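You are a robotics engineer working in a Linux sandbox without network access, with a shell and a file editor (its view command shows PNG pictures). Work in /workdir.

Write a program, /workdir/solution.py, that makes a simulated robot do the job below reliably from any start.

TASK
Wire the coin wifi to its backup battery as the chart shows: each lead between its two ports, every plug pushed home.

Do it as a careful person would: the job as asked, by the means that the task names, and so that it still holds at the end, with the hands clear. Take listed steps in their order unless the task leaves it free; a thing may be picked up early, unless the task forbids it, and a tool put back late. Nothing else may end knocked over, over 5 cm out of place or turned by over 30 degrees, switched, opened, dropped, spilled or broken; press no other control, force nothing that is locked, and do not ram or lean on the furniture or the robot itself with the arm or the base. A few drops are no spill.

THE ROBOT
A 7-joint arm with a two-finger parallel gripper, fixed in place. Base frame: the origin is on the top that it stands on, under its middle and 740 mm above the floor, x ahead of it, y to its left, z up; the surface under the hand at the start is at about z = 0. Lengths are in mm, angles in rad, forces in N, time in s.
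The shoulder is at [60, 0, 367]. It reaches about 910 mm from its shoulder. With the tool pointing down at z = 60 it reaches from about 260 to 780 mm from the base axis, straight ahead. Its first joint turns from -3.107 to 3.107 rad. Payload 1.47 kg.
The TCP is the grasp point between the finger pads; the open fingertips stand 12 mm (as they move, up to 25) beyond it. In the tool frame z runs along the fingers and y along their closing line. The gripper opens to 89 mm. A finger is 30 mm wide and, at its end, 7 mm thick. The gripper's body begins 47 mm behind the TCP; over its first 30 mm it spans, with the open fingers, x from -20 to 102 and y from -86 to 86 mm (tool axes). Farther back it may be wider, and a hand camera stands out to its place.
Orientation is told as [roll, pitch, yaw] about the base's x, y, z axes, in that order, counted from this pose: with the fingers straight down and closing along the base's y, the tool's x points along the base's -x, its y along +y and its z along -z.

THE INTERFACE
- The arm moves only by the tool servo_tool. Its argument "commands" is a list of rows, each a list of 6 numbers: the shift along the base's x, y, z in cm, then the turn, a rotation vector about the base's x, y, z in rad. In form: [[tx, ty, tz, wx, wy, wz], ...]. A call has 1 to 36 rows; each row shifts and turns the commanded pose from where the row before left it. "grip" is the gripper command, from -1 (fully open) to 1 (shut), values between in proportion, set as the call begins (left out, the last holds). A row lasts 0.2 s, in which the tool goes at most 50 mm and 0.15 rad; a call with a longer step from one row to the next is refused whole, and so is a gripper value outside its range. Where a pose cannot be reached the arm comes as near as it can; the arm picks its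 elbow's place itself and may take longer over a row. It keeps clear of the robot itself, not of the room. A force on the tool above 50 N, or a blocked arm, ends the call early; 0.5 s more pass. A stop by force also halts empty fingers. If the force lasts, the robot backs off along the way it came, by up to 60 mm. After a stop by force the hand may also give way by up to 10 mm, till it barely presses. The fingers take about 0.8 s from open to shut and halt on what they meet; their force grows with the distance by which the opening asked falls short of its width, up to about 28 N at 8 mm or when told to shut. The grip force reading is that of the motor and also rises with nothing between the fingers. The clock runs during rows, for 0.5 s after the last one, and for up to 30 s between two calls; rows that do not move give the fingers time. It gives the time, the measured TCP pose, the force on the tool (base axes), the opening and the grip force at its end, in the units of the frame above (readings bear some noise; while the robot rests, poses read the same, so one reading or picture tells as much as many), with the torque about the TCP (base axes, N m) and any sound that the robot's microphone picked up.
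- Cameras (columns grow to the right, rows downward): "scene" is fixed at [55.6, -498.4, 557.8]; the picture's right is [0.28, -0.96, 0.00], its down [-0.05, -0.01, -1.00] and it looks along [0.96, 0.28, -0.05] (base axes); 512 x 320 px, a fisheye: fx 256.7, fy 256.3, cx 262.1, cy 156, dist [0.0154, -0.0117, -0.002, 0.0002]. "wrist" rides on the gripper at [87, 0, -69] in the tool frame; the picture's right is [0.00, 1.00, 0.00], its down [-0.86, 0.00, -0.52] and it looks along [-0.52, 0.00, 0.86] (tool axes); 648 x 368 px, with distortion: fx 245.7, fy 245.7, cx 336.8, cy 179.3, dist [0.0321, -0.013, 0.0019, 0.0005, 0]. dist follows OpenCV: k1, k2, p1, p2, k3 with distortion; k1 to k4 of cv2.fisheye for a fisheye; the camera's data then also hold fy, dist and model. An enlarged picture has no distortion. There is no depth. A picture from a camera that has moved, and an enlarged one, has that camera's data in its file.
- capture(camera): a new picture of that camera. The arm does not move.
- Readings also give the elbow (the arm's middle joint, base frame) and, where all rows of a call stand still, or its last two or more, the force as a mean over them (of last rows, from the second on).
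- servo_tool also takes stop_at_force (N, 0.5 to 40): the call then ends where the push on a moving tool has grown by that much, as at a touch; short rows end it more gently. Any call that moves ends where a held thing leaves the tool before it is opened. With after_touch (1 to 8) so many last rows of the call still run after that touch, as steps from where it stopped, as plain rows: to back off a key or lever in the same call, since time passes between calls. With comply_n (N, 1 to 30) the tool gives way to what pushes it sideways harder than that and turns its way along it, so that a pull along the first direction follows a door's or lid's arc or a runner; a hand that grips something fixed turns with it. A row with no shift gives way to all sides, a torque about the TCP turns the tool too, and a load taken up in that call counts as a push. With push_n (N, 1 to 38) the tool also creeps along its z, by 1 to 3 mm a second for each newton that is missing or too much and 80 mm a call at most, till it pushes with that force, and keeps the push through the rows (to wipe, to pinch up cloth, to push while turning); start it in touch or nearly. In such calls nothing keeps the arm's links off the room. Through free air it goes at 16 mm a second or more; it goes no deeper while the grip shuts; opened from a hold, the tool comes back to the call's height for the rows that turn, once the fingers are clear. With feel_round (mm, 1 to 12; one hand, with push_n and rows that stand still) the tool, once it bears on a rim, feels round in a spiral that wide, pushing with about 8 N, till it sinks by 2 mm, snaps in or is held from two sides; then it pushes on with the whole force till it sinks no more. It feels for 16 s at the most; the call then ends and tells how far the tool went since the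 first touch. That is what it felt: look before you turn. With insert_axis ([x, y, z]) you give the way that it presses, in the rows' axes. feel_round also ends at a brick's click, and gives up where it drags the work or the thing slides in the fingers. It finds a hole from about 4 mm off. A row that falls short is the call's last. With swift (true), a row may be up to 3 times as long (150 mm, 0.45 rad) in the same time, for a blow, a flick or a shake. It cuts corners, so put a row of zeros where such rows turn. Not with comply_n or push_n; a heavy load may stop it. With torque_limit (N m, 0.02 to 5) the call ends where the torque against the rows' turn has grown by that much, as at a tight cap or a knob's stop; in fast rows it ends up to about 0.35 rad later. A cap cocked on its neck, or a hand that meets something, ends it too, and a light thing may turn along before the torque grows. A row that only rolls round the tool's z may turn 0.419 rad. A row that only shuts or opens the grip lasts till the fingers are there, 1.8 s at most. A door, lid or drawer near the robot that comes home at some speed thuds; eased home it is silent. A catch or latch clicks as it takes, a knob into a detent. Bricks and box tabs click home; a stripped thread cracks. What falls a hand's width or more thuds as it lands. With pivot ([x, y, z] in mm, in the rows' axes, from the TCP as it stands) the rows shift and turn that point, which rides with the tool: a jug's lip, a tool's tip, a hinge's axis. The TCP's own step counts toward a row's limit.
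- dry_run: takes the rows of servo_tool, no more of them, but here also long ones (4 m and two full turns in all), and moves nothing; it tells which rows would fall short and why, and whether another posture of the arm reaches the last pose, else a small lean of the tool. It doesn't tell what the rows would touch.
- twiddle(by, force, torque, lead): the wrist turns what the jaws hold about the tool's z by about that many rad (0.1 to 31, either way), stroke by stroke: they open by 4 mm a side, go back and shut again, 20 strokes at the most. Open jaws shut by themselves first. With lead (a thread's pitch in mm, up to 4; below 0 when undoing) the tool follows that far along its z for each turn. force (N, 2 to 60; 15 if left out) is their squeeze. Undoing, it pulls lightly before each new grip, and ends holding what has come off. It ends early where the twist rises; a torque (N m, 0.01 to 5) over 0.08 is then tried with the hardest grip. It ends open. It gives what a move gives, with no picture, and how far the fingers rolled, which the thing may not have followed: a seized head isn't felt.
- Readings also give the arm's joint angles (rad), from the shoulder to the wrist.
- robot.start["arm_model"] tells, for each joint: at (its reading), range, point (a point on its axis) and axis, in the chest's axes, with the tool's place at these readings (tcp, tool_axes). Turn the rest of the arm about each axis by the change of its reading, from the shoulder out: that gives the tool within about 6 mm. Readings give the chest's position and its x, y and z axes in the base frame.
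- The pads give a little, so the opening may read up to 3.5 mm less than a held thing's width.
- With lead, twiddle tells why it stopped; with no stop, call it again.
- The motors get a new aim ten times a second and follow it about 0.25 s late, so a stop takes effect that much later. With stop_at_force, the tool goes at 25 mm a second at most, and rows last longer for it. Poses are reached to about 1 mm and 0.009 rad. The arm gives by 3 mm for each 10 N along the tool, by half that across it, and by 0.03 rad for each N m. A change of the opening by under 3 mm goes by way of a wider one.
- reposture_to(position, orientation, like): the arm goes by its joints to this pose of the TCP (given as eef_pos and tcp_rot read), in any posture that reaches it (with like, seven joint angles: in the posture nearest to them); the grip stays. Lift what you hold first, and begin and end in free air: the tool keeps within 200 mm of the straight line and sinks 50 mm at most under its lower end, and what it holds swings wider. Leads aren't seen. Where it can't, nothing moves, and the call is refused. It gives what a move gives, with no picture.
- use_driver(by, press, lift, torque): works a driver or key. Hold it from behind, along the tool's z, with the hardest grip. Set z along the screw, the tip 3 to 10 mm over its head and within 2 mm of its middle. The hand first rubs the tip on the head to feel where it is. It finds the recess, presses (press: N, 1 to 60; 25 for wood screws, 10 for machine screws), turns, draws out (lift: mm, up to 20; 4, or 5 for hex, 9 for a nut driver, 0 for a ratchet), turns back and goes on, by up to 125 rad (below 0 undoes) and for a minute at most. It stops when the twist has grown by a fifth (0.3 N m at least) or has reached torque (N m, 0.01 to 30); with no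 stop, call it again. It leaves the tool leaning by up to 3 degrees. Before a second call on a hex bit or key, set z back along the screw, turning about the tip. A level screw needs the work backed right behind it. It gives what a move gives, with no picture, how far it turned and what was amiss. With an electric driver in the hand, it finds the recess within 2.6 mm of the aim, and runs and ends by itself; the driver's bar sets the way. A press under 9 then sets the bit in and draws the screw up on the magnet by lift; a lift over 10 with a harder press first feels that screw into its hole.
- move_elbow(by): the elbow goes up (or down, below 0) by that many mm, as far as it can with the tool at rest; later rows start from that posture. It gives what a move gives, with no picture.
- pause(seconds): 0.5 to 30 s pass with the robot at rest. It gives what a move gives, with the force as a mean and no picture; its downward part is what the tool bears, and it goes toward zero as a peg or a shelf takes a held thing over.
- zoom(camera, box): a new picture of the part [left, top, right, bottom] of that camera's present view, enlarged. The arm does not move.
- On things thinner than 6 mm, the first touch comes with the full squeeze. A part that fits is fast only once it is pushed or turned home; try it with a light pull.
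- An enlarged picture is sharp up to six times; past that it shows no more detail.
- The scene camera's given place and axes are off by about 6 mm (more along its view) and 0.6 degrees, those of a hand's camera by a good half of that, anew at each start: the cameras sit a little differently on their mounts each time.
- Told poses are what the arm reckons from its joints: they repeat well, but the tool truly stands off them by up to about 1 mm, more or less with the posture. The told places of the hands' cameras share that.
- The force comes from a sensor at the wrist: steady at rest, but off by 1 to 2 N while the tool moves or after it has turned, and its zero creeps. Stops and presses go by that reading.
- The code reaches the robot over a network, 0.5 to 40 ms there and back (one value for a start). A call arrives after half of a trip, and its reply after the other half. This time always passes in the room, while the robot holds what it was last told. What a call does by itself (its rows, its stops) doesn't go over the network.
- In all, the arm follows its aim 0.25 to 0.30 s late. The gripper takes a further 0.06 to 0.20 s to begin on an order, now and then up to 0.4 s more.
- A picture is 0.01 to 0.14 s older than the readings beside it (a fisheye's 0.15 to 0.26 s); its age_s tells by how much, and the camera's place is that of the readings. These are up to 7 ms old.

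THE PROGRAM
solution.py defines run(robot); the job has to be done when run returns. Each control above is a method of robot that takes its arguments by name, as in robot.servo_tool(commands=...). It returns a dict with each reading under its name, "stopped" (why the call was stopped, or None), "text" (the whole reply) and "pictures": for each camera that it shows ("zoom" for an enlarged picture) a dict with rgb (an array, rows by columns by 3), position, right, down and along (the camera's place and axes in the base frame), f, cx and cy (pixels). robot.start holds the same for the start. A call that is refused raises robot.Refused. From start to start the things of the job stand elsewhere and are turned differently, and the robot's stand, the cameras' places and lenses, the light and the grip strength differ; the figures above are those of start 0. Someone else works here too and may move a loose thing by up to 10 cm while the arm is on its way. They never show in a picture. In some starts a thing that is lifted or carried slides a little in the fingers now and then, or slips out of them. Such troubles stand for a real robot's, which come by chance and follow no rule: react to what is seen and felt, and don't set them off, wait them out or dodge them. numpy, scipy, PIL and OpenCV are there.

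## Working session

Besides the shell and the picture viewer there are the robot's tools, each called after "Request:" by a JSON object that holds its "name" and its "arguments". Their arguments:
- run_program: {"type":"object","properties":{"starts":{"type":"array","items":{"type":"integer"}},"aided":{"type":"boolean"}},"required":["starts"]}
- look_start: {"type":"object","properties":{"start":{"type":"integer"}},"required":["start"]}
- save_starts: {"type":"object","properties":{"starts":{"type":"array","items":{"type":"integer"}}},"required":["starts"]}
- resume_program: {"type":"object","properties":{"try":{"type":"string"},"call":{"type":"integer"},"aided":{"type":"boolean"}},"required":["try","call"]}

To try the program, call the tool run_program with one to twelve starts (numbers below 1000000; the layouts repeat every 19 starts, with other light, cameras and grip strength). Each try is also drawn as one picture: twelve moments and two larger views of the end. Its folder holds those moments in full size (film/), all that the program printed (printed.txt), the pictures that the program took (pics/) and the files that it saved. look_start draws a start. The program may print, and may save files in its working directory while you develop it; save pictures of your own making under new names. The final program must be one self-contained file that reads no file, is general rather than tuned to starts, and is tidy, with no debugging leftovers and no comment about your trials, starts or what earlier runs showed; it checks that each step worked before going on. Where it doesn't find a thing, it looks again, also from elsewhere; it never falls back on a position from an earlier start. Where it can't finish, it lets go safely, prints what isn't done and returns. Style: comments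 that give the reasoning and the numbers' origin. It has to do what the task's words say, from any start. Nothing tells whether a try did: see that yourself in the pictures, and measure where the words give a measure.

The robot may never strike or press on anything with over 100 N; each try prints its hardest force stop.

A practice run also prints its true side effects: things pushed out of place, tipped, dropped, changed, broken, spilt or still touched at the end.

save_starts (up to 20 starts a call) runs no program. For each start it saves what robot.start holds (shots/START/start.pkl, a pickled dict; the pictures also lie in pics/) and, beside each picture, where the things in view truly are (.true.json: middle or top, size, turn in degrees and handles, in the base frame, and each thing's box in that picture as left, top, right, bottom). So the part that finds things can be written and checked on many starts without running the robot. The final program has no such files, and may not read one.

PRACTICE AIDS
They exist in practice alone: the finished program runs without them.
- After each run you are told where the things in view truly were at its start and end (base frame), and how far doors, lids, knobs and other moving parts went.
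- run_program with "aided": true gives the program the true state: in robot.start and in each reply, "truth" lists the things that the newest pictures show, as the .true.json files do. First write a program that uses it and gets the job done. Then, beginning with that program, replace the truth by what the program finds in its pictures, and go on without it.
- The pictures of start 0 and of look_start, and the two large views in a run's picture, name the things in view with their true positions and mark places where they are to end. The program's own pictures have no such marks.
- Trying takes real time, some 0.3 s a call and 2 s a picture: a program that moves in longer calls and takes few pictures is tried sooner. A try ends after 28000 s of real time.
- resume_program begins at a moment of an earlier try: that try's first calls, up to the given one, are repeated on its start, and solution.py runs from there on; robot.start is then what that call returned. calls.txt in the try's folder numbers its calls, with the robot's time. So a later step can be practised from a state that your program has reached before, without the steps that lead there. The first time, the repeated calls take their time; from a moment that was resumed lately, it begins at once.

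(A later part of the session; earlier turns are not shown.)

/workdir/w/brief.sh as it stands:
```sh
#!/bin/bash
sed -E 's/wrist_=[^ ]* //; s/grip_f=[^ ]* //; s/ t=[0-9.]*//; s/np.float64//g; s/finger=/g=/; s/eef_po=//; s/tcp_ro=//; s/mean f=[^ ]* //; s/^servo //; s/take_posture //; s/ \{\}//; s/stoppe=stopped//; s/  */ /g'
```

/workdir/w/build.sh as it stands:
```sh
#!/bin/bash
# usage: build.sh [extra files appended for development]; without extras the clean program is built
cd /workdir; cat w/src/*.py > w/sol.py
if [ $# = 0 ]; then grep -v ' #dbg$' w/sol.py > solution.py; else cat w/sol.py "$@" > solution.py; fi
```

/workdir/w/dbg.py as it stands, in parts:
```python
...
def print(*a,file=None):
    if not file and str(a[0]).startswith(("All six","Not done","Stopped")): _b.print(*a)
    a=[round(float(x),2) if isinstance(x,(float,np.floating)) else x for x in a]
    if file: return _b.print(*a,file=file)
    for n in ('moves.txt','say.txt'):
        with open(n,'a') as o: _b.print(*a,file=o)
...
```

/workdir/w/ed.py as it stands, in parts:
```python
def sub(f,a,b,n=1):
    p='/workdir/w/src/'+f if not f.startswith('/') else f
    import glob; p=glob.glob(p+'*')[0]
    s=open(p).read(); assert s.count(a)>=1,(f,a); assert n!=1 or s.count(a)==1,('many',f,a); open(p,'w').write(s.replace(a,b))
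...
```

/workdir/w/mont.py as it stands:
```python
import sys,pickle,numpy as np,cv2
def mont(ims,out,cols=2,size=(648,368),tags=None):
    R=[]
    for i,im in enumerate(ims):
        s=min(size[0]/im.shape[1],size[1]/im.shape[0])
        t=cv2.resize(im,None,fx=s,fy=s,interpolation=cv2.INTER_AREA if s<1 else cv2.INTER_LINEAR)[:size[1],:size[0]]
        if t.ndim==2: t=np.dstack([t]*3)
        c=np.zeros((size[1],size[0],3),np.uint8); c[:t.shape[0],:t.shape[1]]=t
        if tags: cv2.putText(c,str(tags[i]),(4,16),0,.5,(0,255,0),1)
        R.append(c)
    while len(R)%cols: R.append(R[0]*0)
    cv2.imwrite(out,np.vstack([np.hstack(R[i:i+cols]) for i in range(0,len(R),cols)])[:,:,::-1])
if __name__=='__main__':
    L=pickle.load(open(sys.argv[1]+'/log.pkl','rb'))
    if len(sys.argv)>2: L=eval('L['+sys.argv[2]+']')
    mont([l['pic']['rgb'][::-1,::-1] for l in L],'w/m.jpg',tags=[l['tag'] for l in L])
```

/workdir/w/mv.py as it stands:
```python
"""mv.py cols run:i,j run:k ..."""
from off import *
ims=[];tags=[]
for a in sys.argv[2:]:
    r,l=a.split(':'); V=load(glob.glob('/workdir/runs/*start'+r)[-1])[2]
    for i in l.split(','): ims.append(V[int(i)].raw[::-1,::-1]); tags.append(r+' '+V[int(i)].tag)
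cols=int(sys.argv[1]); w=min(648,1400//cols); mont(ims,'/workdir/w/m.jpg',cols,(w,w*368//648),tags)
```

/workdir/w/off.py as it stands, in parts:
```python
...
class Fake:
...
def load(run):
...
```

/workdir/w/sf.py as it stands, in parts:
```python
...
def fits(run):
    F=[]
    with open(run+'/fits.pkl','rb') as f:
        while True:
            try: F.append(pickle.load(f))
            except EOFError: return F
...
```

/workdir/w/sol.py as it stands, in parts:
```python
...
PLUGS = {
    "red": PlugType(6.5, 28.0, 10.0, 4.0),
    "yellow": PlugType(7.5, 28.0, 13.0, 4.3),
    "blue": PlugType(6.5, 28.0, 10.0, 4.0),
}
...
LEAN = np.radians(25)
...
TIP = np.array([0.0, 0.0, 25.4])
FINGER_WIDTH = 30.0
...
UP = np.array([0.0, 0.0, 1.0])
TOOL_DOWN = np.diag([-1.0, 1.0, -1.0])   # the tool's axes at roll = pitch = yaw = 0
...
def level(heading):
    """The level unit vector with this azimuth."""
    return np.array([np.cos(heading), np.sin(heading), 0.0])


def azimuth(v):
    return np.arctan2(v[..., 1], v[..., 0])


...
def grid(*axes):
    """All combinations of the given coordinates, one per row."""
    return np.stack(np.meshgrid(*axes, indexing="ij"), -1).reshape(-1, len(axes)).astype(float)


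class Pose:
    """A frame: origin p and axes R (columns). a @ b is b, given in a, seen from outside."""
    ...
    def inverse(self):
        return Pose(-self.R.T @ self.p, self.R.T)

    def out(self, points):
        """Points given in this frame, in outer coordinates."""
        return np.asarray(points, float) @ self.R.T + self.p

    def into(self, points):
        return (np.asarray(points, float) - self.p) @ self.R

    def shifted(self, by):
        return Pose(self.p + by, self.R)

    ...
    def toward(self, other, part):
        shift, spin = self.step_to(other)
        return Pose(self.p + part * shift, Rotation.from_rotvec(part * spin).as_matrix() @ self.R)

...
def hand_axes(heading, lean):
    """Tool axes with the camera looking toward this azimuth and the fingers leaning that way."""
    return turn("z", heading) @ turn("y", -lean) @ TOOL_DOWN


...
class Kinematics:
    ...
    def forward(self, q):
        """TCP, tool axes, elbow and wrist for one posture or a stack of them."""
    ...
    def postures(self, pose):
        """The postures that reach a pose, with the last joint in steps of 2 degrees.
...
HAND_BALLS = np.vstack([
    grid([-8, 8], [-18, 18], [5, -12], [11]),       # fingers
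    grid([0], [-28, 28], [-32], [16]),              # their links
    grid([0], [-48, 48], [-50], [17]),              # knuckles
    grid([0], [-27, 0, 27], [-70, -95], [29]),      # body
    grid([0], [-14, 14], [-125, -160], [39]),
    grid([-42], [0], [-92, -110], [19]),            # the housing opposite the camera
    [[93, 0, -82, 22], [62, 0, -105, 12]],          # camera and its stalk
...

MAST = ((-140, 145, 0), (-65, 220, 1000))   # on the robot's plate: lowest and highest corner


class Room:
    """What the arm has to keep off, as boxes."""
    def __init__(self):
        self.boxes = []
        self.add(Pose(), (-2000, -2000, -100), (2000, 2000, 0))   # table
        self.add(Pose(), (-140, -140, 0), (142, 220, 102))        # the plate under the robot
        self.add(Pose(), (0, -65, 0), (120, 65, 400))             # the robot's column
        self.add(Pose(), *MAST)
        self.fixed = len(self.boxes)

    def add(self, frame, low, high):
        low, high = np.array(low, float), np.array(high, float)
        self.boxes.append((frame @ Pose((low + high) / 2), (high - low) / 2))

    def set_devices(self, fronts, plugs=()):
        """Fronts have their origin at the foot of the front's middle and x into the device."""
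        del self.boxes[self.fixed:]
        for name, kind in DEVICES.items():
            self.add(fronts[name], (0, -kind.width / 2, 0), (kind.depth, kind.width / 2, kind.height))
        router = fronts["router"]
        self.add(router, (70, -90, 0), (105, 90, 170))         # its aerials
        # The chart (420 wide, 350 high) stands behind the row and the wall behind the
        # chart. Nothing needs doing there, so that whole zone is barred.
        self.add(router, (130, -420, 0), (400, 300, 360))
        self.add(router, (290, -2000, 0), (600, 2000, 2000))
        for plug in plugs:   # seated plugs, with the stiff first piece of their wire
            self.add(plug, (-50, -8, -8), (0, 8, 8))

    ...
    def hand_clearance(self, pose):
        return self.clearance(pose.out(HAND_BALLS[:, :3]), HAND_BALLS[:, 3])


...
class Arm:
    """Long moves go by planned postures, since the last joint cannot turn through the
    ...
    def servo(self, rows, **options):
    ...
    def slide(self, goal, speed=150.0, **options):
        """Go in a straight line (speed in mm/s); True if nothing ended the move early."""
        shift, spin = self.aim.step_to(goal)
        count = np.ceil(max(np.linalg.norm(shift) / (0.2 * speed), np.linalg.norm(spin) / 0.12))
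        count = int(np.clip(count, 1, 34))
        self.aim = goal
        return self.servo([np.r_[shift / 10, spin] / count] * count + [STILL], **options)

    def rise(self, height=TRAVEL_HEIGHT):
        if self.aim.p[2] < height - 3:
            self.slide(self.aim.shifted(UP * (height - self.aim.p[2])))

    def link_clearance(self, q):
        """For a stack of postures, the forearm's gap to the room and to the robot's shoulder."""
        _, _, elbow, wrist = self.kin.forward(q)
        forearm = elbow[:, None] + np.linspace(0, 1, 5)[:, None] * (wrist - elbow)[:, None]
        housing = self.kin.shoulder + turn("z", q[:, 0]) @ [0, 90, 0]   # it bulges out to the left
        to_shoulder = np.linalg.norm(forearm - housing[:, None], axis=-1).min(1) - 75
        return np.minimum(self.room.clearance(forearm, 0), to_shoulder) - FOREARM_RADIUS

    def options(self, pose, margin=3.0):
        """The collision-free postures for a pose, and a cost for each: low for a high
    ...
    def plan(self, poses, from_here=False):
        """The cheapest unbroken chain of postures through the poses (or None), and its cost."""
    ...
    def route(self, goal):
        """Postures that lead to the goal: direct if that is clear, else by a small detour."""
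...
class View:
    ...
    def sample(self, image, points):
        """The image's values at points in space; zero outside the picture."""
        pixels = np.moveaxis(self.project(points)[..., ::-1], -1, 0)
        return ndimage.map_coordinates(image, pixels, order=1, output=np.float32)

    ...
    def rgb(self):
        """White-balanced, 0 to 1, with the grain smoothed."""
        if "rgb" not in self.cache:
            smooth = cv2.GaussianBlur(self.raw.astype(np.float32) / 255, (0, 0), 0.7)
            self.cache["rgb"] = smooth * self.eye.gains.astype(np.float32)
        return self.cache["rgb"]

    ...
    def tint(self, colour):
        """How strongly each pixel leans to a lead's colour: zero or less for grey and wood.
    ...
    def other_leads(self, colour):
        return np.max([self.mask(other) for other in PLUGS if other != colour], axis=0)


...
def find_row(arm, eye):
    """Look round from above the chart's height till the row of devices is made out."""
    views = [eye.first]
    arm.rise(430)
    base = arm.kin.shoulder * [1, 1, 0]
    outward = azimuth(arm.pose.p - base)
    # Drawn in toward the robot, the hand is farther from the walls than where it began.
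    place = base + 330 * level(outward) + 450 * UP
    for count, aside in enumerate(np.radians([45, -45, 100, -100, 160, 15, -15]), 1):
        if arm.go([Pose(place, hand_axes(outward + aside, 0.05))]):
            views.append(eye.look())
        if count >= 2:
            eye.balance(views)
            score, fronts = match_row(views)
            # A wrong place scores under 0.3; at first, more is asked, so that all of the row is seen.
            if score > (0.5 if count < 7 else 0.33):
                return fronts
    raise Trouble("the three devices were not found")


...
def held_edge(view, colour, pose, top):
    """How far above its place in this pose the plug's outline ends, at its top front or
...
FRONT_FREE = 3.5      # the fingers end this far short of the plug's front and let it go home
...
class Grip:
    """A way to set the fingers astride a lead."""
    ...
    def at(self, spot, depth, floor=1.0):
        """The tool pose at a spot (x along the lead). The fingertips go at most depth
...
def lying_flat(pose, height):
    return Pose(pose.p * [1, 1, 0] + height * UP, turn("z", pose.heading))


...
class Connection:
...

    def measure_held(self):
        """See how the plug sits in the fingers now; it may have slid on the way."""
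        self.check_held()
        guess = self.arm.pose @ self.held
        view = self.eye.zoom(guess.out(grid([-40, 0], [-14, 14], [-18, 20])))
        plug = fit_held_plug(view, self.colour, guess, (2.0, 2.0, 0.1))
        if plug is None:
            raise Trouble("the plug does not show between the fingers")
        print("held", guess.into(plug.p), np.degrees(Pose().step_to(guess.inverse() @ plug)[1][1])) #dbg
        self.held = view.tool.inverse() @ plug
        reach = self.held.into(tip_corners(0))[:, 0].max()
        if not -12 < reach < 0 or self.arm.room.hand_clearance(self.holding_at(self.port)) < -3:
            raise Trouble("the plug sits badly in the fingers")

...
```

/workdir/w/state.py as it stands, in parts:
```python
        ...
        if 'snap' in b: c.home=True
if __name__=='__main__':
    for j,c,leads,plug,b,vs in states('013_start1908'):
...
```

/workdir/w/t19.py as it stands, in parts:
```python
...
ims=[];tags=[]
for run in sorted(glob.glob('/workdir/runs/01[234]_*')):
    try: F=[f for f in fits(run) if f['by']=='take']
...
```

```bash
cd /workdir/w; cat > t25.py <<'E'
from off import *
arm,eye,V,fr=load('/workdir/runs/025_start4026')
for p,r in [([229.0,268.1,30.1],[-0.005,-0.431,2.253]),([231.8,264.6,37.6],[-0.014,-0.417,2.278]),([231.8,265.1,38.0],[-0.012,-0.422,2.278]),([230.6,266.2,37.3],[-0.002,-0.433,2.255]),([231.7,259.5,41.6],[-0.005,-0.417,2.285]),([240.6,248.1,73.9],[-0.005,-0.419,2.288])]:
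    P=Pose(p,Rotation.from_euler('xyz',r).as_matrix()@TOOL_DOWN); C=P.out(HAND_BALLS[:,:3]); out=[]
    for k,(f,h) in enumerate(arm.room.boxes):
        b=np.abs(f.into(C))-h; d=np.linalg.norm(np.maximum(b,0),axis=-1)+np.minimum(b.max(-1),0)-HAND_BALLS[:,3]
        if d.min()<25: out.append((k,round(d.min(),1),HAND_BALLS[d.argmin()],C[d.argmin()].round()))
    print(p,out)
print(arm.link_clearance(np.array([[0.298,0.665,0.169,2.384,-2.142,-0.36,-2.822],[1.712,0.506,-0.792,2.637,1.595,0.749,0.325]])))
print(fr['battery'].into(P.out(HAND_BALLS[:,:3])).round())
E
python3 t25.py
```

```text
[229.0, 268.1, 30.1] [(0, np.float64(11.1), array([ 8., 18.,  5., 11.]), array([218., 253.,  22.])), (4, np.float64(2.5), array([  0., -27., -95.,  29.]), array([275., 254., 117.]))]
[231.8, 264.6, 37.6] [(0, np.float64(18.6), array([ 8., 18.,  5., 11.]), array([222., 249.,  30.])), (4, np.float64(3.7), array([  0., -27., -70.,  29.]), array([270., 260., 102.]))]
[231.8, 265.1, 38.0] [(0, np.float64(19.0), array([ 8., 18.,  5., 11.]), array([222., 250.,  30.])), (4, np.float64(3.6), array([  0., -27., -70.,  29.]), array([270., 260., 102.]))]
[230.6, 266.2, 37.3] [(0, np.float64(18.4), array([ 8., 18.,  5., 11.]), array([220., 251.,  29.])), (4, np.float64(3.9), array([  0., -27., -70.,  29.]), array([270., 260., 101.]))]
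[231.7, 259.5, 41.6] [(0, np.float64(22.7), array([ 8., 18.,  5., 11.]), array([222., 244.,  34.])), (4, np.float64(2.7), array([  0., -27., -70.,  29.]), array([270., 255., 106.]))]
[240.6, 248.1, 73.9] [(4, np.float64(9.8), array([  0., -48., -50.,  17.]), array([290., 264., 120.]))]
[72.92 72.29]
[[-25. 135.  73.]
 [-26. 128.  88.]
 [-61. 137.  73.]
 [-62. 130.  88.]
 [-26. 120.  66.]
 [-27. 113.  82.]
 [-62. 123.  66.]
 [-63. 116.  82.]
 [-17. 112. 103.]
 [-73. 116. 103.]
 [  2. 103. 120.]
 [-93. 110. 119.]
 [-19.  96. 138.]
 [-20.  86. 161.]
 [-46.  98. 138.]
 [-47.  88. 161.]
 [-73. 100. 138.]
 [-74.  90. 161.]
 [-34.  75. 188.]
 [-35.  61. 220.]
 [-62.  77. 188.]
 [-63.  63. 220.]
 [-44. 128. 175.]
 [-45. 120. 191.]
 [-52.   9. 111.]
 [-51.  28. 145.]
 [-50.  44. 261.]
 [-52.  27. 298.]]
```

```bash
cd /workdir/w; cat >> t25.py <<'E'
print()
for p,r in [([229.0,268.1,30.1],[-0.005,-0.431,2.253]),([228.8,268.8,30.1],[-0.003,-0.436,2.252]),([229.3,268.9,48.9],[-0.002,-0.436,2.252]),([231.8,264.6,37.6],[-0.014,-0.417,2.278]),([231.8,265.1,38.0],[-0.012,-0.422,2.278]),([230.6,266.2,37.3],[-0.002,-0.433,2.255]),([231.7,259.5,41.6],[-0.005,-0.417,2.285]),([231.7,259.2,42.5],[-0.003,-0.419,2.279]),([240.6,248.1,73.9],[-0.005,-0.419,2.288])]:
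    P=Pose(p,Rotation.from_euler('xyz',r).as_matrix()@TOOL_DOWN)
    print(P.into(fr['battery'].out([0,85,100])), P.into([142,220,102]), P.out([93,0,-82]))
E
python3 t25.py | tail -9; sed -n '60,62p;91,96p' /workdir/runs/025_start4026/moves.txt | cut -c1-600
```

```text
[ 25.2  -44.65 -88.3 ] [-45.96  97.56 -58.49] [303.56 175.67  65.75]
[ 25.32 -44.25 -88.78] [-45.55  97.98 -58.39] [303.5  176.26  65.15]
[ 33.05 -43.67 -71.68] [-37.82  98.53 -41.15] [304.07 176.41  83.95]
[ 26.37 -43.96 -79.32] [-48.43  96.55 -50.34] [307.75 173.97  74.9 ]
[ 26.48 -43.47 -79.34] [-48.16  96.98 -49.7 ] [307.99 174.44  74.71]
[ 25.87 -44.21 -80.94] [-45.48  97.76 -50.45] [305.58 174.02  72.71]
[ 24.8  -46.24 -74.63] [-50.89  93.43 -43.98] [308.84 169.89  78.91]
[ 24.56 -46.6  -73.74] [-50.31  93.5  -43.01] [308.47 169.17  79.57]
[ 24.72 -46.69 -39.35] [-51.29  92.74  -8.38] [318.06 158.66 110.97]
servo slide<carry {} stoppe=stopped in row 3: the force on the tool passed its limit at 50 N (the readings are  t=70.2 eef_po=[231.8,264.6,37.6] tcp_ro=[-0.014,-0.417,2.278] force=[-0.9,1.1,-1.0] wrist_=[-0.12,-0.08,0.0] finger=13.3 grip_f=27.8 joint =[0.298,0.665,0.169,2.384,-2.142,-0.36,-2.822] stops =1,the hardest at 50 N
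servo slide<follow {'stop_at_force': 5.0} stoppe=stopped in row 1: the force on the tool changed by as much as was asked; the comman t=71.1 eef_po=[231.8,265.1,38.0] tcp_ro=[-0.012,-0.422,2.278] force=[-1.0,0.4,1.0] wrist_=[-0.02,-0.1,0.01] finger=13.3 grip_f=27.8 joint =[0.3,0.668,0.168,2.381,-2.145,-0.367,-2.82] stops =1,the hardest at 50 N
servo slide<follow {} t=72.1 eef_po=[231.9,264.2,37.8] tcp_ro=[-0.013,-0.417,2.274] force=[-1.7,2.2,-0.4] wrist_=[-0.1,-0.07,0.17] finger=13.3 grip_f=27.9 joint =[0.297,0.665,0.169,2.386,-2.142,-0.36,-2.82] stops =1,the hardest at 50 N
servo slide<close_on {'stop_at_force': 6} stoppe=stopped in row 5: the force on the tool changed by as much as was asked; the comman t=110.1 eef_po=[230.6,266.2,37.3] tcp_ro=[-0.002,-0.433,2.255] force=[-2.2,-0.4,2.0] wrist_=[0.01,-0.33,-0.06] finger=26.0 grip_f=0.1 joint =[1.703,0.534,-0.777,2.621,1.635,0.771,0.33] stops =1,the hardest at 50 N
servo set_gap<close_on {'grip': 1.0} t=111.3 eef_po=[230.6,266.2,37.3] tcp_ro=[-0.002,-0.433,2.255] force=[-0.3,0.2,0.0] mean f=[-0.49,0.04,0.12] wrist_=[-0.01,-0.04,-0.01] finger=12.8 grip_f=27.9 joint =[1.703,0.532,-0.777,2.621,1.635,0.771,0.33] stops =1,the hardest at 50 N
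closed 1 12.8
servo slide<carry {} t=112.5 eef_po=[231.7,259.5,41.6] tcp_ro=[-0.005,-0.417,2.285] force=[-14.2,8.7,-1.9] wrist_=[-0.49,-0.76,0.48] finger=12.8 grip_f=27.7 joint =[1.712,0.506,-0.792,2.637,1.595,0.749,0.325] stops =1,the hardest at 50 N
servo slide<follow {'stop_at_force': 5.0} stoppe=stopped in row 1: the force on the tool changed by as much as was asked; the comman t=113.4 eef_po=[231.7,259.2,42.5] tcp_ro=[-0.003,-0.419,2.279] force=[-7.0,-2.5,11.8] wrist_=[0.09,-1.14,-0.07] finger=12.8 grip_f=27.7 joint =[1.709,0.501,-0.791,2.639,1.593,0.745,0.326] stops =1,the hardest at 50 N
servo slide<follow {} t=114.4 eef_po=[231.8,259.2,42.2] tcp_ro=[-0.003,-0.419,2.288] force=[-0.5,-0.2,0.0] wrist_=[0.03,-0.06,-0.04] finger=12.8 grip_f=27.8 joint =[1.707,0.503,-0.791,2.637,1.588,0.749,0.323] stops =1,the hardest at 50 N
```

```bash
cd /workdir/w; cat > t26.py <<'E'
# how near other wires were to plugs that were taken; other colours in held views
from off import *
import re,os
def fits(d):
    out=[]
    with open(d+'/fits.pkl','rb') as f:
        while True:
            try: out.append(pickle.load(f))
            except EOFError: return out
if __name__=='__main__':
  n=0;rows=[]
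  for d in sorted(glob.glob('/workdir/runs/01[234]_*')+glob.glob('/workdir/runs/02[345]_*')):
    if not os.path.exists(d+'/fits.pkl'): continue
    arm,eye,V,fr=load(d); txt=open(d+'/moves.txt').read()
    for f in fits(d):
        if f['by']!='take': continue
        n+=1; v=V[f['views'][0]]; P=Pose(*f['pose']); k=PLUGS[f['colour']]
        G=grid(np.arange(-42,1),np.arange(-24,25),[0]); hit=v.sample(v.other_leads(f['colour']),P.out(G))>0.7
        if hit.sum()>5:
            after=txt[txt.index(f"VIEW {f['views'][1]} "):].split('\n== ')[0]
            held=re.findall(r'\nheld (.*)',after)[:1]; tr=re.findall(r'\n\w+ lead to .*: (.*)',after)[:1]
            rows.append((np.sort(np.abs(G[hit,1]))[5]-k.half,d[-13:],f['views'],f['colour'],G[hit,0].min(),G[hit,0].max(),re.findall(r'closed (.*)',after)[:1],held,tr))
        v.cache.clear()
  print(n)
  for r in sorted(rows): print(*r)
E
python3 t26.py
```

```text
491
-6.5 013_start1916 [38, 39] yellow -42.0 -20.0 ['True 15.2'] ['[ 0.23  0.   -0.15] 1.49'] []
-6.5 023_start3094 [50, 51] yellow -42.0 -7.0 ['True 15.2'] ['[ 0.91 -0.    1.88] 0.24'] []
-6.5 025_start4025 [45, 46] yellow -42.0 -8.0 ['True 15.1'] [] ['the lead is snagged']
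-6.5 025_start4025 [103, 104] yellow -26.0 0.0 ['True 15.1'] [] ['the plug slipped out of the fingers']
-6.5 s/012_start16 [38, 39] yellow -42.0 -18.0 ['True 15.1'] ['[0.57 0.   0.76] 1.25'] []
-6.5 s/012_start19 [42, 43] blue -42.0 -13.0 ['True 13.2'] ['[-0.44  0.    0.71] -3.47'] []
-5.5 013_start1918 [33, 34] red -42.0 -33.0 ['False 13.2'] ['[0.18 0.   0.22] 0.42'] []
-5.5 023_start3134 [32, 33] red -40.0 -30.0 ['True 13.2'] ['[ 0.12 -0.    0.81] -1.35'] []
-5.5 024_start4005 [45, 46] blue -7.0 0.0 ['False 13.3'] [] ['the lead is snagged']
-5.5 025_start5025 [57, 58] blue -39.0 -8.0 ['True 13.3'] [] ['the plug slipped out of the fingers']
-5.5 s/012_start18 [32, 33] red -42.0 -5.0 ['True 13.2'] ['[ 0.74 -0.    0.64] 2.69'] []
-4.5 025_start4035 [37, 38] red -42.0 -6.0 ['True 13.2'] ['[ 0.65 -0.    2.03] -1.71'] []
-3.5 013_start1901 [40, 41] yellow -42.0 0.0 ['True 15.2'] ['[ 0.62 -0.    0.5 ] 2.03'] []
-3.5 013_start1906 [34, 35] yellow -37.0 -8.0 ['True 15.2'] ['[0.84 0.   0.34] 3.76'] []
-3.5 013_start1915 [28, 29] red -42.0 0.0 ['True 13.2'] ['[0.37 0.   0.09] 1.88'] []
-3.5 014_start2003 [32, 33] red -42.0 -12.0 ['1 13.2'] ['[ 0.15 -0.   -0.55] 2.26'] []
-3.5 014_start2010 [24, 25] red -42.0 0.0 ['True 13.3'] [] ['the plug slipped out of the fingers']
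-3.5 023_start3055 [20, 21] red -42.0 0.0 ['True 13.3'] ['[ 0.01 -0.   -0.67] 1.79'] []
-3.5 024_start4004 [27, 28] red -42.0 0.0 ['True 13.2'] ['[ 0.06 -0.   -0.15] 0.74'] []
-3.5 024_start4005 [23, 24] red -42.0 0.0 ['True 13.0'] ['[ 0.28 -0.   -0.3 ] 2.42'] []
-3.5 024_start4014 [37, 38] yellow -41.0 -21.0 ['True 15.3'] ['[ 0.31 -0.   -0.07] 2.14'] []
-3.5 024_start4016 [53, 54] yellow -42.0 -20.0 ['True 15.2'] ['[ 0.52 -0.    0.08] 2.43'] []
-3.5 025_start4035 [47, 48] yellow -39.0 0.0 ['True 15.3'] ['[ 0.03 -0.   -0.36] 1.07'] []
-3.5 025_start5024 [41, 42] yellow -40.0 -11.0 ['True 15.1'] ['[ 0.38 -0.    0.33] 1.36'] []
-3.5 s/012_start17 [36, 37] yellow -42.0 0.0 ['True 14.9'] ['[0.22 0.   0.31] 0.41'] []
-3.5 s/012_start34 [20, 21] red -42.0 0.0 ['True 13.2'] ['[0.09 0.   0.94] -1.9'] []
-2.5 013_start1915 [58, 59] blue -42.0 0.0 ['True 13.2'] ['[ 0.48 -0.    0.55] 0.79'] []
-2.5 014_start2002 [24, 25] red -42.0 0.0 ['True 13.2'] [] ['the plug slipped out of the fingers']
-2.5 014_start2002 [28, 29] red -42.0 0.0 ['1 13.2'] ['[0.42 0.   0.06] 2.34'] []
-2.5 014_start2010 [73, 74] blue -41.0 0.0 ['True 13.3'] [] ['the plug slipped out of the fingers']
-2.5 023_start3047 [20, 21] red -42.0 0.0 ['True 13.2'] ['[0.31 0.   0.13] 1.39'] []
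-2.5 023_start3055 [52, 53] blue -42.0 0.0 ['True 13.3'] ['[-0.41  0.    0.74] -3.59'] []
-2.5 023_start3098 [26, 27] red -42.0 0.0 ['True 13.3'] ['[-0.76  0.   -0.34] -3.46'] []
-2.5 023_start3098 [32, 33] yellow -42.0 0.0 ['True 15.2'] ['[ 0.54 -0.    0.88] 0.75'] []
-2.5 023_start3155 [29, 30] yellow -42.0 0.0 ['True 15.0'] ['[-0.44 -0.   -0.95] -0.0'] []
-2.5 024_start4016 [27, 28] red -42.0 0.0 [] [] ['the fingers met something on their way down']
-2.5 024_start4016 [35, 36] red -42.0 -2.0 ['True 13.3'] ['[0.35 0.   0.09] 1.65'] []
-2.5 025_start4026 [44, 45] yellow -41.0 0.0 ['True 15.1'] ['[0.14 0.   0.58] -0.62'] []
-2.5 025_start4036 [30, 31] red -42.0 -11.0 ['True 13.3'] ['[ 0.27 -0.    1.05] -1.18'] []
-2.5 025_start5023 [33, 34] red -41.0 0.0 ['True 13.3'] ['[-0.15 -0.   -0.46] 0.34'] []
-2.5 s/012_start19 [20, 21] red -42.0 0.0 ['True 13.2'] ['[-0.07  0.   -0.18] 0.04'] []
-2.5 s/012_start26 [20, 21] red -41.0 0.0 ['True 13.3'] ['[ 0.15  0.   -0.44] 2.0'] []
-2.5 s/012_start34 [57, 58] blue -42.0 0.0 ['True 13.2'] ['[ 0.26 -0.    0.39] 0.37'] []
-1.5 013_start1901 [34, 35] red -42.0 -20.0 ['True 13.2'] ['[0.59 0.   0.74] 1.22'] []
-1.5 013_start1905 [38, 39] yellow -42.0 -2.0 ['True 15.1'] ['[0.29 0.   0.94] -0.7'] []
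-1.5 013_start1913 [24, 25] red -42.0 0.0 ['True 13.2'] ['[ 0.1   0.   -0.17] 0.98'] []
-1.5 014_start2004 [107, 108] yellow -42.0 -15.0 ['True 15.2'] ['[-0.19  0.    0.34] -1.79'] []
-1.5 023_start3155 [23, 24] red -42.0 0.0 ['True 13.3'] ['[-0.42 -0.   -0.52] -1.06'] []
-1.5 024_start4000 [26, 27] red -42.0 0.0 ['True 13.2'] ['[0.36 0.   0.77] 0.07'] []
-1.5 024_start4014 [27, 28] red -42.0 0.0 ['True 13.3'] ['[0.47 0.   0.94] 0.52'] []
-1.5 024_start4016 [23, 24] red -42.0 0.0 [] [] ['the fingers met something on their way down']
-1.5 024_start5004 [20, 21] red -41.0 0.0 ['True 13.1'] ['[-0.47  0.   -0.5 ] -1.54'] []
-1.5 025_start4022 [24, 25] red -42.0 0.0 ['True 13.2'] ['[ 0.06  0.   -0.15] 0.73'] []
-1.5 025_start4036 [116, 117] red -42.0 -2.0 ['True 13.3'] ['[ 1.65 -0.    4.4 ] -1.93'] ['the plug slipped out of the fingers']
-1.5 025_start5024 [103, 104] blue -41.0 0.0 ['True 13.0'] ['[0.47 0.   0.6 ] 1.27'] []
-1.5 s/012_start20 [35, 36] yellow -42.0 0.0 ['True 14.8'] ['[ 0.49 -0.    0.47] 1.58'] []
-0.5 023_start3055 [42, 43] yellow -42.0 0.0 ['True 15.5'] ['[-0.07  0.    0.26] -1.02'] []
-0.5 024_start4014 [43, 44] yellow -42.0 -20.0 ['True 15.3'] ['[0.17 0.   0.46] -0.09'] []
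-0.5 025_start4029 [34, 35] yellow -42.0 0.0 ['True 15.2'] ['[0.56 0.   1.32] -0.36'] []
-0.5 025_start5024 [51, 52] yellow -42.0 -2.0 [] [] ['the fingers met something on their way down']
-0.5 025_start5024 [55, 56] yellow -42.0 -4.0 [] [] ['the fingers met something on their way down']
-0.5 s/012_start14 [25, 26] red -42.0 -8.0 ['True 13.2'] ['[0.29 0.   0.82] -0.41'] []
0.5 014_start2003 [28, 29] red -42.0 -17.0 ['True 12.9'] [] ['the plug slipped out of the fingers']
0.5 s/012_start14 [35, 36] yellow -42.0 0.0 ['True 15.2'] ['[0.35 0.   0.11] 1.67'] []
1.5 013_start1913 [40, 41] yellow -42.0 0.0 ['True 15.2'] ['[ 0.33 -0.    0.23] 1.15'] []
1.5 025_start4022 [40, 41] yellow -42.0 0.0 ['True 15.1'] ['[ 0.14 -0.    0.47] -0.36'] []
1.5 s/012_start20 [29, 30] red -37.0 -4.0 ['True 13.1'] ['[ 0.04 -0.    0.31] -0.52'] []
1.5 s/012_start34 [47, 48] yellow -41.0 0.0 ['True 15.2'] ['[-0.36  0.   -0.33] -1.12'] []
2.5 025_start5023 [23, 24] red -6.0 0.0 ['False 12.9'] ['[-0.06 -0.    0.15] -0.73'] []
3.5 014_start2010 [61, 62] yellow -42.0 0.0 ['1 15.1'] [] ['the plug slipped out of the fingers']
3.5 025_start4019 [26, 27] red -42.0 0.0 ['True 13.1'] ['[0.59 0.   0.84] 0.97'] []
3.5 s/012_start12 [22, 23] red -16.0 0.0 ['False 12.9'] ['[-0.99  0.   -1.02] -3.77'] []
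4.5 023_start3048 [24, 25] red -42.0 -24.0 ['True 13.3'] ['[ 0.17 -0.   -0.  ] 0.95'] []
4.5 s/012_start27 [32, 33] red -42.0 -24.0 ['True 13.1'] ['[-0.01 -0.   -0.33] 0.78'] []
4.5 s/012_start29 [33, 34] yellow -34.0 0.0 ['True 15.2'] ['[ 0.07 -0.   -0.05] 0.5'] []
5.5 013_start1903 [28, 29] red -42.0 0.0 ['True 13.3'] ['[0.33 0.   0.22] 1.13'] []
6.5 014_start2001 [18, 19] red -42.0 0.0 ['1 12.8'] ['[0.01 0.   0.32] -0.76'] []
6.5 025_start4021 [14, 15] red -12.0 0.0 ['False 13.3'] ['[0.33 0.   0.91] -0.43'] []
6.5 025_start4021 [26, 27] yellow -5.0 0.0 ['False 15.1'] ['[ 0.32 -0.    0.69] 0.07'] []
6.5 s/012_start12 [34, 35] yellow -5.0 0.0 ['False 14.7'] ['[-0.49 -0.   -0.51] -1.79'] []
6.5 s/012_start16 [44, 45] yellow -42.0 -3.0 ['True 15.1'] ['[0.07 0.   0.07] 0.22'] []
7.5 024_start4017 [27, 28] red -42.0 -20.0 ['True 12.7'] ['[0.51 0.   0.57] 1.52'] []
7.5 025_start4026 [50, 51] blue -42.0 -23.0 ['True 13.3'] ['[-0.3   0.   -0.33] -0.34'] []
7.5 s/012_start17 [42, 43] blue -42.0 -23.0 ['True 13.2'] ['[-0.28  0.   -0.27] -0.89'] []
8.5 013_start1916 [44, 45] yellow -42.0 0.0 ['True 14.9'] ['[-0.69  0.   -0.57] -2.01'] []
8.5 023_start3094 [32, 33] red -42.0 -3.0 ['True 12.9'] ['[-0.07 -0.   -0.07] -0.22'] []
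8.5 025_start4019 [20, 21] red -26.0 0.0 ['False 13.1'] ['[-0.2   0.    0.34] -1.95'] []
8.5 025_start4025 [24, 25] red -42.0 0.0 ['True 13.2'] ['[0.11 0.   0.15] 0.2'] []
8.5 s/012_start16 [24, 25] red -42.0 -12.0 ['True 13.2'] ['[ 0.02  0.   -0.35] 1.02'] []
8.5 s/012_start34 [36, 37] yellow -10.0 0.0 ['False 15.2'] [] []
9.5 014_start2003 [99, 100] blue -42.0 -34.0 ['False 12.9'] [] ['it found no way there; nothing moved']
9.5 023_start3094 [56, 57] yellow -24.0 -6.0 ['True 15.2'] ['[-0.15 -0.   -0.01] -0.73'] []
11.5 013_start1905 [24, 25] red -16.0 0.0 ['False 13.2'] ['[0.1  0.   0.16] 0.2'] []
11.5 014_start2010 [101, 102] yellow -42.0 -10.0 ['False 14.8'] ['[ 0.24 -0.    0.52] 0.12'] []
12.5 025_start4029 [28, 29] red -39.0 0.0 ['True 12.8'] ['[-0.08  0.   -0.28] 0.31'] []
13.5 014_start2004 [28, 29] red -42.0 -16.0 ['1 13.2'] ['[-0.3   0.   -0.92] 0.68'] []
13.5 014_start2010 [28, 29] red -42.0 -32.0 ['1 13.3'] ['[ 0.8  -0.    0.38] 3.68'] []
13.5 s/012_start19 [36, 37] yellow -42.0 -36.0 ['False 15.2'] ['[ 0.  0. -0.] 0.0'] []
13.5 s/012_start29 [20, 21] red -42.0 -11.0 ['True 13.3'] ['[0.31 0.   0.02] 1.66'] []
15.5 013_start1905 [44, 45] yellow -42.0 -37.0 ['False 15.1'] ['[0.23 0.   0.19] 0.91'] []
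15.5 025_start4019 [36, 37] yellow -31.0 -14.0 ['False 15.1'] ['[-0.18  0.   -0.45] 0.1'] []
15.5 025_start4026 [38, 39] yellow -42.0 -39.0 ['False 15.1'] ['[ 0.1   0.   -0.06] 0.73'] []
15.5 025_start5025 [23, 24] red -42.0 -25.0 ['False 13.3'] ['[ 0.73 -0.    0.56] 3.15'] []
15.5 s/012_start17 [30, 31] yellow -42.0 -39.0 ['False 15.1'] ['[-0.28 -0.   -0.83] 0.42'] []
16.5 013_start1908 [24, 25] red -42.0 -36.0 ['False 13.3'] ['[0.1  0.   0.16] 0.2'] []
16.5 013_start1915 [44, 45] yellow -1.0 0.0 ['False 15.2'] [] []
16.5 024_start4018 [23, 24] red -42.0 -29.0 ['False 13.1'] ['[-0.05 -0.   -0.41] 0.78'] []
17.5 014_start2004 [24, 25] red -42.0 -34.0 ['False 13.2'] [] ['the plug slipped out of the fingers']
```

```bash
cd /workdir/w; cat > t27.py <<'E'
from off import *
import re,os
rows=[];n=0
for d in sorted(glob.glob('/workdir/runs/01[234]_*')+glob.glob('/workdir/runs/02[345]_*')):
    if not os.path.exists(d+'/fits.pkl'): continue
    arm,eye,V,fr=load(d); txt=open(d+'/moves.txt').read()
    for i,v in enumerate(V):
        if 'measure_held' not in v.tag: continue
        n+=1; colour=re.findall(r'\n== (\w+)',txt[:txt.index(f"VIEW {i} ")])[-1]; k=PLUGS[colour]
        # the slit between the fingers' rear edges
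        G=TIP+grid([FINGER_WIDTH/2],np.arange(-6,6.1,1),np.arange(-20,0))
        hit=v.sample(v.other_leads(colour),v.tool.out(G))>0.7
        if hit.any(): rows.append((hit.sum(),d[-13:],i,colour))
        v.cache.clear()
print(n)
for r in sorted(rows): print(*r)
E
python3 t27.py; grep -n "measure_held" -B8 -A3 /workdir/runs/025_start4034/moves.txt | grep -A12 -B8 "VIEW 53" | ./brief.sh | cut -c1-200 | head -14
```

```text
406
1 014_start2002 93 blue
1 014_start2010 79 blue
1 014_start2010 93 blue
1 023_start3008 82 blue
1 023_start3049 60 blue
1 024_start4017 63 blue
1 025_start4019 56 blue
1 025_start4022 48 blue
1 025_start5025 73 blue
2 013_start1901 75 blue
2 025_start5023 25 red
2 025_start5025 67 blue
2 s/012_start12 64 blue
3 013_start1915 74 blue
3 023_start3055 16 red
3 024_start4004 68 blue
3 025_start4019 50 blue
3 025_start5024 105 blue
5 s/012_start34 16 red
7 024_start4014 57 blue
9 024_start5006 16 red
11 023_start3030 16 red
11 023_start3030 60 blue
12 023_start3049 16 red
13 013_start1909 16 red
14 014_start2001 101 blue
15 014_start2004 100 blue
18 024_start5006 60 blue
35 025_start4036 118 red
51 025_start5024 111 red
82 023_start3094 52 yellow
340-closed False 13.2
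341-servo slide<carry [78.0,-290.3,35.7] [0.003,-0.244,1.152] force=[0.3,-0.2,0.2] g=13.2 joint =[0.618,-1.323,-1.934,2.248,1.815,-1.127,-1.583]
342-servo slide<follow {'stop_at_force': 5.0} [83.5,-276.5,102.9] [0.005,-0.244,1.152] force=[-0.2,0.3,-0.5] g=13.2 joint =[0.541,-1.227,-1.759,2.339,1.962,-1.194,-1.567]
343-servo slide<follow {'stop_at_force': 5.0} [131.3,-226.4,102.4] [0.002,-0.248,0.768] force=[0.0,-0.1,-0.3] g=12.9 joint =[0.531,-1.105,-1.702,2.58,1.96,-0.963,-0.986]
344-servo slide<follow {'stop_at_force': 5.0} [181.4,-173.6,103.0] [0.0,-0.244,0.387] force=[0.0,-0.3,0.3] g=13.2 joint =[0.616,-0.852,-1.574,2.831,1.899,-0.651,-0.227]
345-servo slide<follow {'stop_at_force': 5.0} [235.1,-119.6,103.1] [-0.002,-0.246,0.005] force=[-0.1,0.0,-0.3] g=13.2 joint =[0.644,-0.246,-1.063,2.983,2.005,-0.126,0.686]
346-follow<carry [ 0.73 -0.23 -1.18 2.94 2.17 -0.13 0.49] [234.9,-119.4,102.9] [-0.002,-0.246,0.005] force=[-0.2,0.0,-0.3] g=13.2 joint =[0.702,-0.236,-1.155,2.944,2.159,-0.127,0.496]
347-servo slide<line_up [235.3,-119.6,102.7] [-0.002,-0.246,-0.005] force=[0.0,0.1,-0.3] g=13.2 joint =[0.703,-0.229,-1.155,2.943,2.164,-0.122,0.503]
348:VIEW 53 measure_held<line_up
349-blue lead to battery 5 V: the plug does not show between the fingers
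350-servo slide<put_down {'stop_at_force': 8} [195.0,-119.8,102.3] [-0.002,-0.246,-0.004] force=[0.3,0.2,0.1] g=13.2 joint =[0.377,-0.318,-0.988,3.028,2.166,-0.152,0.346]
351-servo slide<put_down {'stop_at_force': 4} [194.9,-119.7,64.7] [0.0,-0.246,-0.005] force=[-0.1,-0.1,-0.5] g=13.2 joint =[0.426,0.087,-0.967,3.023,2.208,0.243,0.414] out of=row 2 (row 2: the arm wou
--
412-servo set_gap<close_on {'grip': 1.0} [243.6,-130.7,32.5] [0.0,-0.208,0.564] force=[0.3,-0.2,0.0] g=12.9 joint =[1.223,-1.038,-1.953,2.869,1.255,-0.766,0.415]
```

```bash
cd /workdir/w; cat > t28.py <<'E'
from t26 import *
d='/workdir/runs/025_start4034'; arm,eye,V,fr=load(d); v=V[53]
f=[f for f in fits(d) if f['by']=='take' and f['views'][1]==52][0]; plug=lying_flat(Pose(*f['pose']),6.5)
g=Grip(LEAN); tool=g.at(plug@Pose((-FRONT_FREE-15*np.cos(LEAN),0,0)),5.5,1.0)
pose=v.tool@tool.inverse()@plug
print([held_edge(v,'blue',pose,t) for t in (True,False)])
ys,zs=np.linspace(-5.5,5.5,48),np.arange(-4,8,0.5)
P=pose.out(grid([-2],ys,7+zs))
for c in range(3): print(np.median(v.sample(v.rgb[...,c],P).reshape(48,-1),axis=0))
print(np.median(v.sample(v.tint('blue'),P).reshape(48,-1),axis=0))
E
python3 t28.py
```

```text
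[None, np.float64(2.400000000000034)]
[0.03 0.03 0.03 0.03 0.03 0.03 0.03 0.03 0.03 0.04 0.04 0.04 0.04 0.05 0.05 0.05 0.05 0.05 0.07 0.14 0.06 0.03 0.05 0.04]
[0.12 0.12 0.11 0.11 0.11 0.11 0.11 0.11 0.12 0.12 0.13 0.13 0.14 0.14 0.14 0.14 0.14 0.16 0.19 0.18 0.06 0.05 0.05 0.05]
[0.28 0.28 0.27 0.26 0.26 0.26 0.26 0.26 0.26 0.27 0.28 0.29 0.3  0.3  0.3  0.3  0.31 0.33 0.4  0.26 0.12 0.12 0.12 0.12]
[0.78 0.78 0.78 0.77 0.77 0.76 0.76 0.76 0.75 0.75 0.76 0.76 0.75 0.75 0.75 0.75 0.75 0.76 0.76 0.39 0.01 0.46 0.24 0.31]
```

```bash
cd /workdir/w; python3 mv.py 2 3094:52,53 5024:111 5006:60 2004:100 4036:119
```

```text
(no output)
```

View /workdir/w/m.jpg

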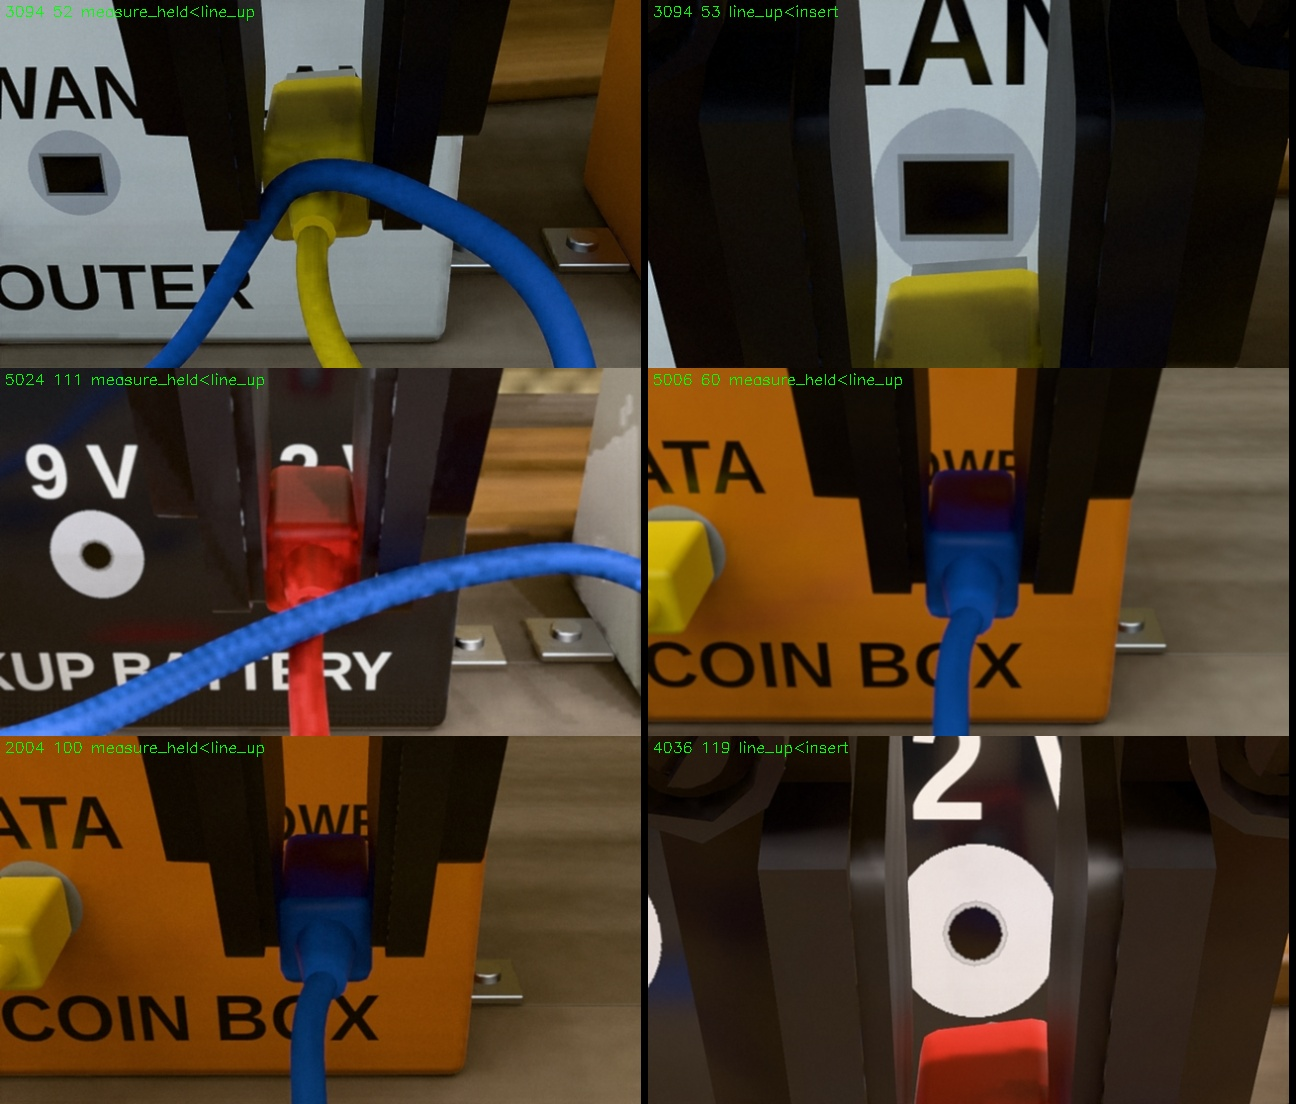

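```bash
cd /workdir/w; cp -r src src_025; cat ed.py; cat > e1.py <<'E'
from ed import *
sub('b','''    grid([0], [-14, 14], [-125, -160], [39]),
''','''    grid([-12, 12], [-36, 36], [-76], [17]),
    grid([0], [-14, 14], [-125, -160], [39]),
''')
sub('b','''

MAST = ((-140, 145, 0), (-65, 220, 1000))   # on the robot's plate: lowest and highest corner
''','''
MAST = ((-140, 145, 0), (-65, 220, 1000))   # on the robot's plate: lowest and highest corner
CHART_HEIGHT = 360.0                        # the tallest thing on the table
''')
sub('b','''        self.fixed = len(self.boxes)
''','''        self.fixed = len(self.boxes)
        # Until the devices are found, the chart may stand anywhere.
        self.add(Pose(), (-2000, -2000, 0), (2000, 2000, CHART_HEIGHT))
''')
sub('b','''        # The chart (420 wide, 350 high) stands behind the row and the wall behind the
        # chart. Nothing needs doing there, so that whole zone is barred.
        self.add(router, (130, -420, 0), (400, 300, 360))''','''        # The chart stands behind the row and the wall behind the chart. Nothing needs
        # doing there, so that whole zone is barred.
        self.add(router, (130, -420, 0), (400, 300, CHART_HEIGHT))''')
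sub('c','''        self.aim = goal
        return self.servo(''','''        if min(self.room.hand_clearance(self.aim.toward(goal, part)) for part in np.linspace(0, 1, 6)) < 4:
            options.setdefault("stop_at_force", 8)   # within the model's error, the hand feels its way
        self.aim = goal
        return self.servo(''')
sub('e','arm.rise(430)','arm.rise(CHART_HEIGHT + 70)')
sub('e','330 * level(outward) + 450 * UP','330 * level(outward) + (CHART_HEIGHT + 90) * UP')
E
python3 e1.py; ./build.sh; cat > t29.py <<'E'
from off import *
import os
worst=[]
for s in sorted(int(x) for x in os.listdir('/workdir/shots') if x.isdigit())[::2]:
    arm=Arm(Fake(pickle.load(open(f'/workdir/shots/{s}/start.pkl','rb')))); arm.reading=dict(arm.reading)
    P=arm.pose; q=arm.joints
    for z in np.linspace(P.p[2],430,8):
        Q=arm.kin.postures(P.shifted(UP*(z-P.p[2])))
        if len(Q): q=Q[np.linalg.norm(Q-q,axis=1).argmin()]
    arm.reading['joint angles']=q
    base=arm.kin.shoulder*[1,1,0]; outward=azimuth(P.p-base); place=base+330*level(outward)+450*UP
    out=[]
    for aside in np.radians([45,-45,100,-100,160,15,-15]):
        ch,_=arm.plan([Pose(place,hand_axes(outward+aside,0.05))])
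        if not ch: out.append('X'); continue
        try: way=[arm.joints]+arm.route(ch[0])
        except Trouble: out.append('noway'); continue
        qq=np.vstack([np.linspace(a,b,30) for a,b in zip(way,way[1:])]); pl,ax,el,wr=arm.kin.forward(qq)
        out.append(f'{len(way)-1}:{pl[:,2].min():.0f}/{np.linalg.norm((pl-base)[:,:2],axis=1).max():.0f}'); arm.reading['joint angles']=ch[0]
    if any(not o.startswith('1:') or int(o.split('/')[1])>450 for o in out): print(s,round(np.linalg.norm((P.p-base)[:2])),out)
E
python3 t29.py | tail -30
```

```text
def sub(f,a,b,n=1):
    p='/workdir/w/src/'+f if not f.startswith('/') else f
    import glob; p=glob.glob(p+'*')[0]
    s=open(p).read(); assert s.count(a)>=1,(f,a); assert n!=1 or s.count(a)==1,('many',f,a); open(p,'w').write(s.replace(a,b))
def between(f,a,b,new):
    import glob; p=glob.glob('/workdir/w/src/'+f+'*')[0]
    s=open(p).read(); i=s.index(a); j=s.index(b,i+1) if b else len(s); open(p,'w').write(s[:i]+new+s[j:])
3067 468 ['1:430/468', '1:450/330', '1:450/330', '1:450/330', '1:450/330', '1:450/330', '1:450/330']
3073 426 ['1:430/426', '1:450/330', '1:450/330', '1:450/330', '1:450/330', '1:450/330', '3:450/432']
3075 485 ['1:430/485', '1:450/330', '1:450/330', '1:450/330', '1:450/330', '1:450/330', '1:450/330']
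3077 418 ['1:430/418', '1:450/330', '1:450/330', '1:450/330', '1:450/330', '3:414/346', '2:428/369']
3081 435 ['1:430/435', '3:450/438', '1:450/330', '1:450/330', '1:450/330', '1:450/330', '1:450/330']
3083 406 ['1:430/406', '2:450/370', '1:450/330', '1:450/330', '1:450/330', '1:450/330', '1:450/330']
3087 389 ['1:430/389', '1:450/330', '1:450/330', '1:450/330', '1:450/330', '1:450/330', '3:450/432']
3097 375 ['1:430/375', '1:450/330', '1:450/330', '1:450/330', '1:450/330', '1:450/330', '2:432/367']
3099 394 ['1:430/394', '1:450/330', '1:450/330', '1:450/330', '1:450/330', '1:450/330', '3:450/432']
3101 389 ['1:430/389', '1:450/330', '1:450/330', '1:450/330', '1:450/330', '1:450/330', '3:450/433']
3103 499 ['1:430/499', '1:450/330', '1:450/330', '1:450/330', '1:450/330', '1:450/330', '1:450/330']
3105 471 ['1:420/471', '1:450/330', '1:450/330', '1:450/330', '1:450/330', '1:450/330', '1:450/330']
3109 416 ['1:430/416', '1:450/330', '1:450/330', '1:450/330', '1:450/330', '3:450/400', '2:428/369']
3117 334 ['1:430/334', '2:450/373', '1:450/330', '1:450/330', '1:450/330', '1:450/330', '1:450/330']
3121 436 ['1:430/436', '1:450/330', '1:450/330', '1:450/330', '1:450/330', '2:427/368', '1:450/330']
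3123 392 ['1:430/392', '1:450/330', '1:450/330', '1:450/330', '1:450/330', '1:450/330', '3:450/432']
3125 487 ['1:430/487', '1:450/330', '1:450/330', '1:450/330', '1:450/330', '1:450/330', '1:450/330']
3127 414 ['1:430/414', '1:450/330', '1:450/330', '1:450/330', '1:450/330', '2:424/370', '2:427/369']
3131 374 ['1:430/374', '1:450/330', '1:450/330', '1:450/330', '1:450/330', '1:450/330', '2:430/367']
3135 485 ['1:430/485', '1:450/330', '1:450/330', '1:450/330', '1:450/330', '1:450/330', '1:450/330']
3137 390 ['1:430/390', '1:450/330', '1:450/330', '1:450/330', '1:450/330', '1:450/330', '3:450/433']
3141 494 ['1:430/494', '1:450/330', '1:450/330', '1:450/330', '1:450/330', '1:450/330', '1:450/330']
3143 485 ['1:430/485', '1:450/330', '1:450/330', '1:450/330', '1:450/330', '1:450/330', '1:450/330']
3145 410 ['1:430/410', '1:450/330', '1:450/330', '1:450/330', '1:450/330', '2:427/368', '1:450/330']
3147 386 ['1:430/386', '1:450/330', '1:450/330', '1:450/330', '1:450/330', '1:450/330', '2:432/367']
3149 404 ['1:430/404', '2:450/373', '1:450/330', '1:450/330', '1:450/330', '1:450/330', '1:450/330']
3151 454 ['3:430/506', '1:450/330', '1:450/330', '1:450/330', '1:450/330', '1:450/330', '1:450/330']
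3153 403 ['3:430/491', '1:450/330', '1:450/330', '1:450/330', '1:450/330', '1:450/330', '1:450/330']
3157 408 ['1:430/408', '1:450/330', '1:450/330', '1:450/330', '1:450/330', '1:450/330', '2:432/367']
3159 474 ['1:415/474', '1:450/330', '1:450/330', '1:450/330', '1:450/330', '2:431/370', '2:429/369']
```

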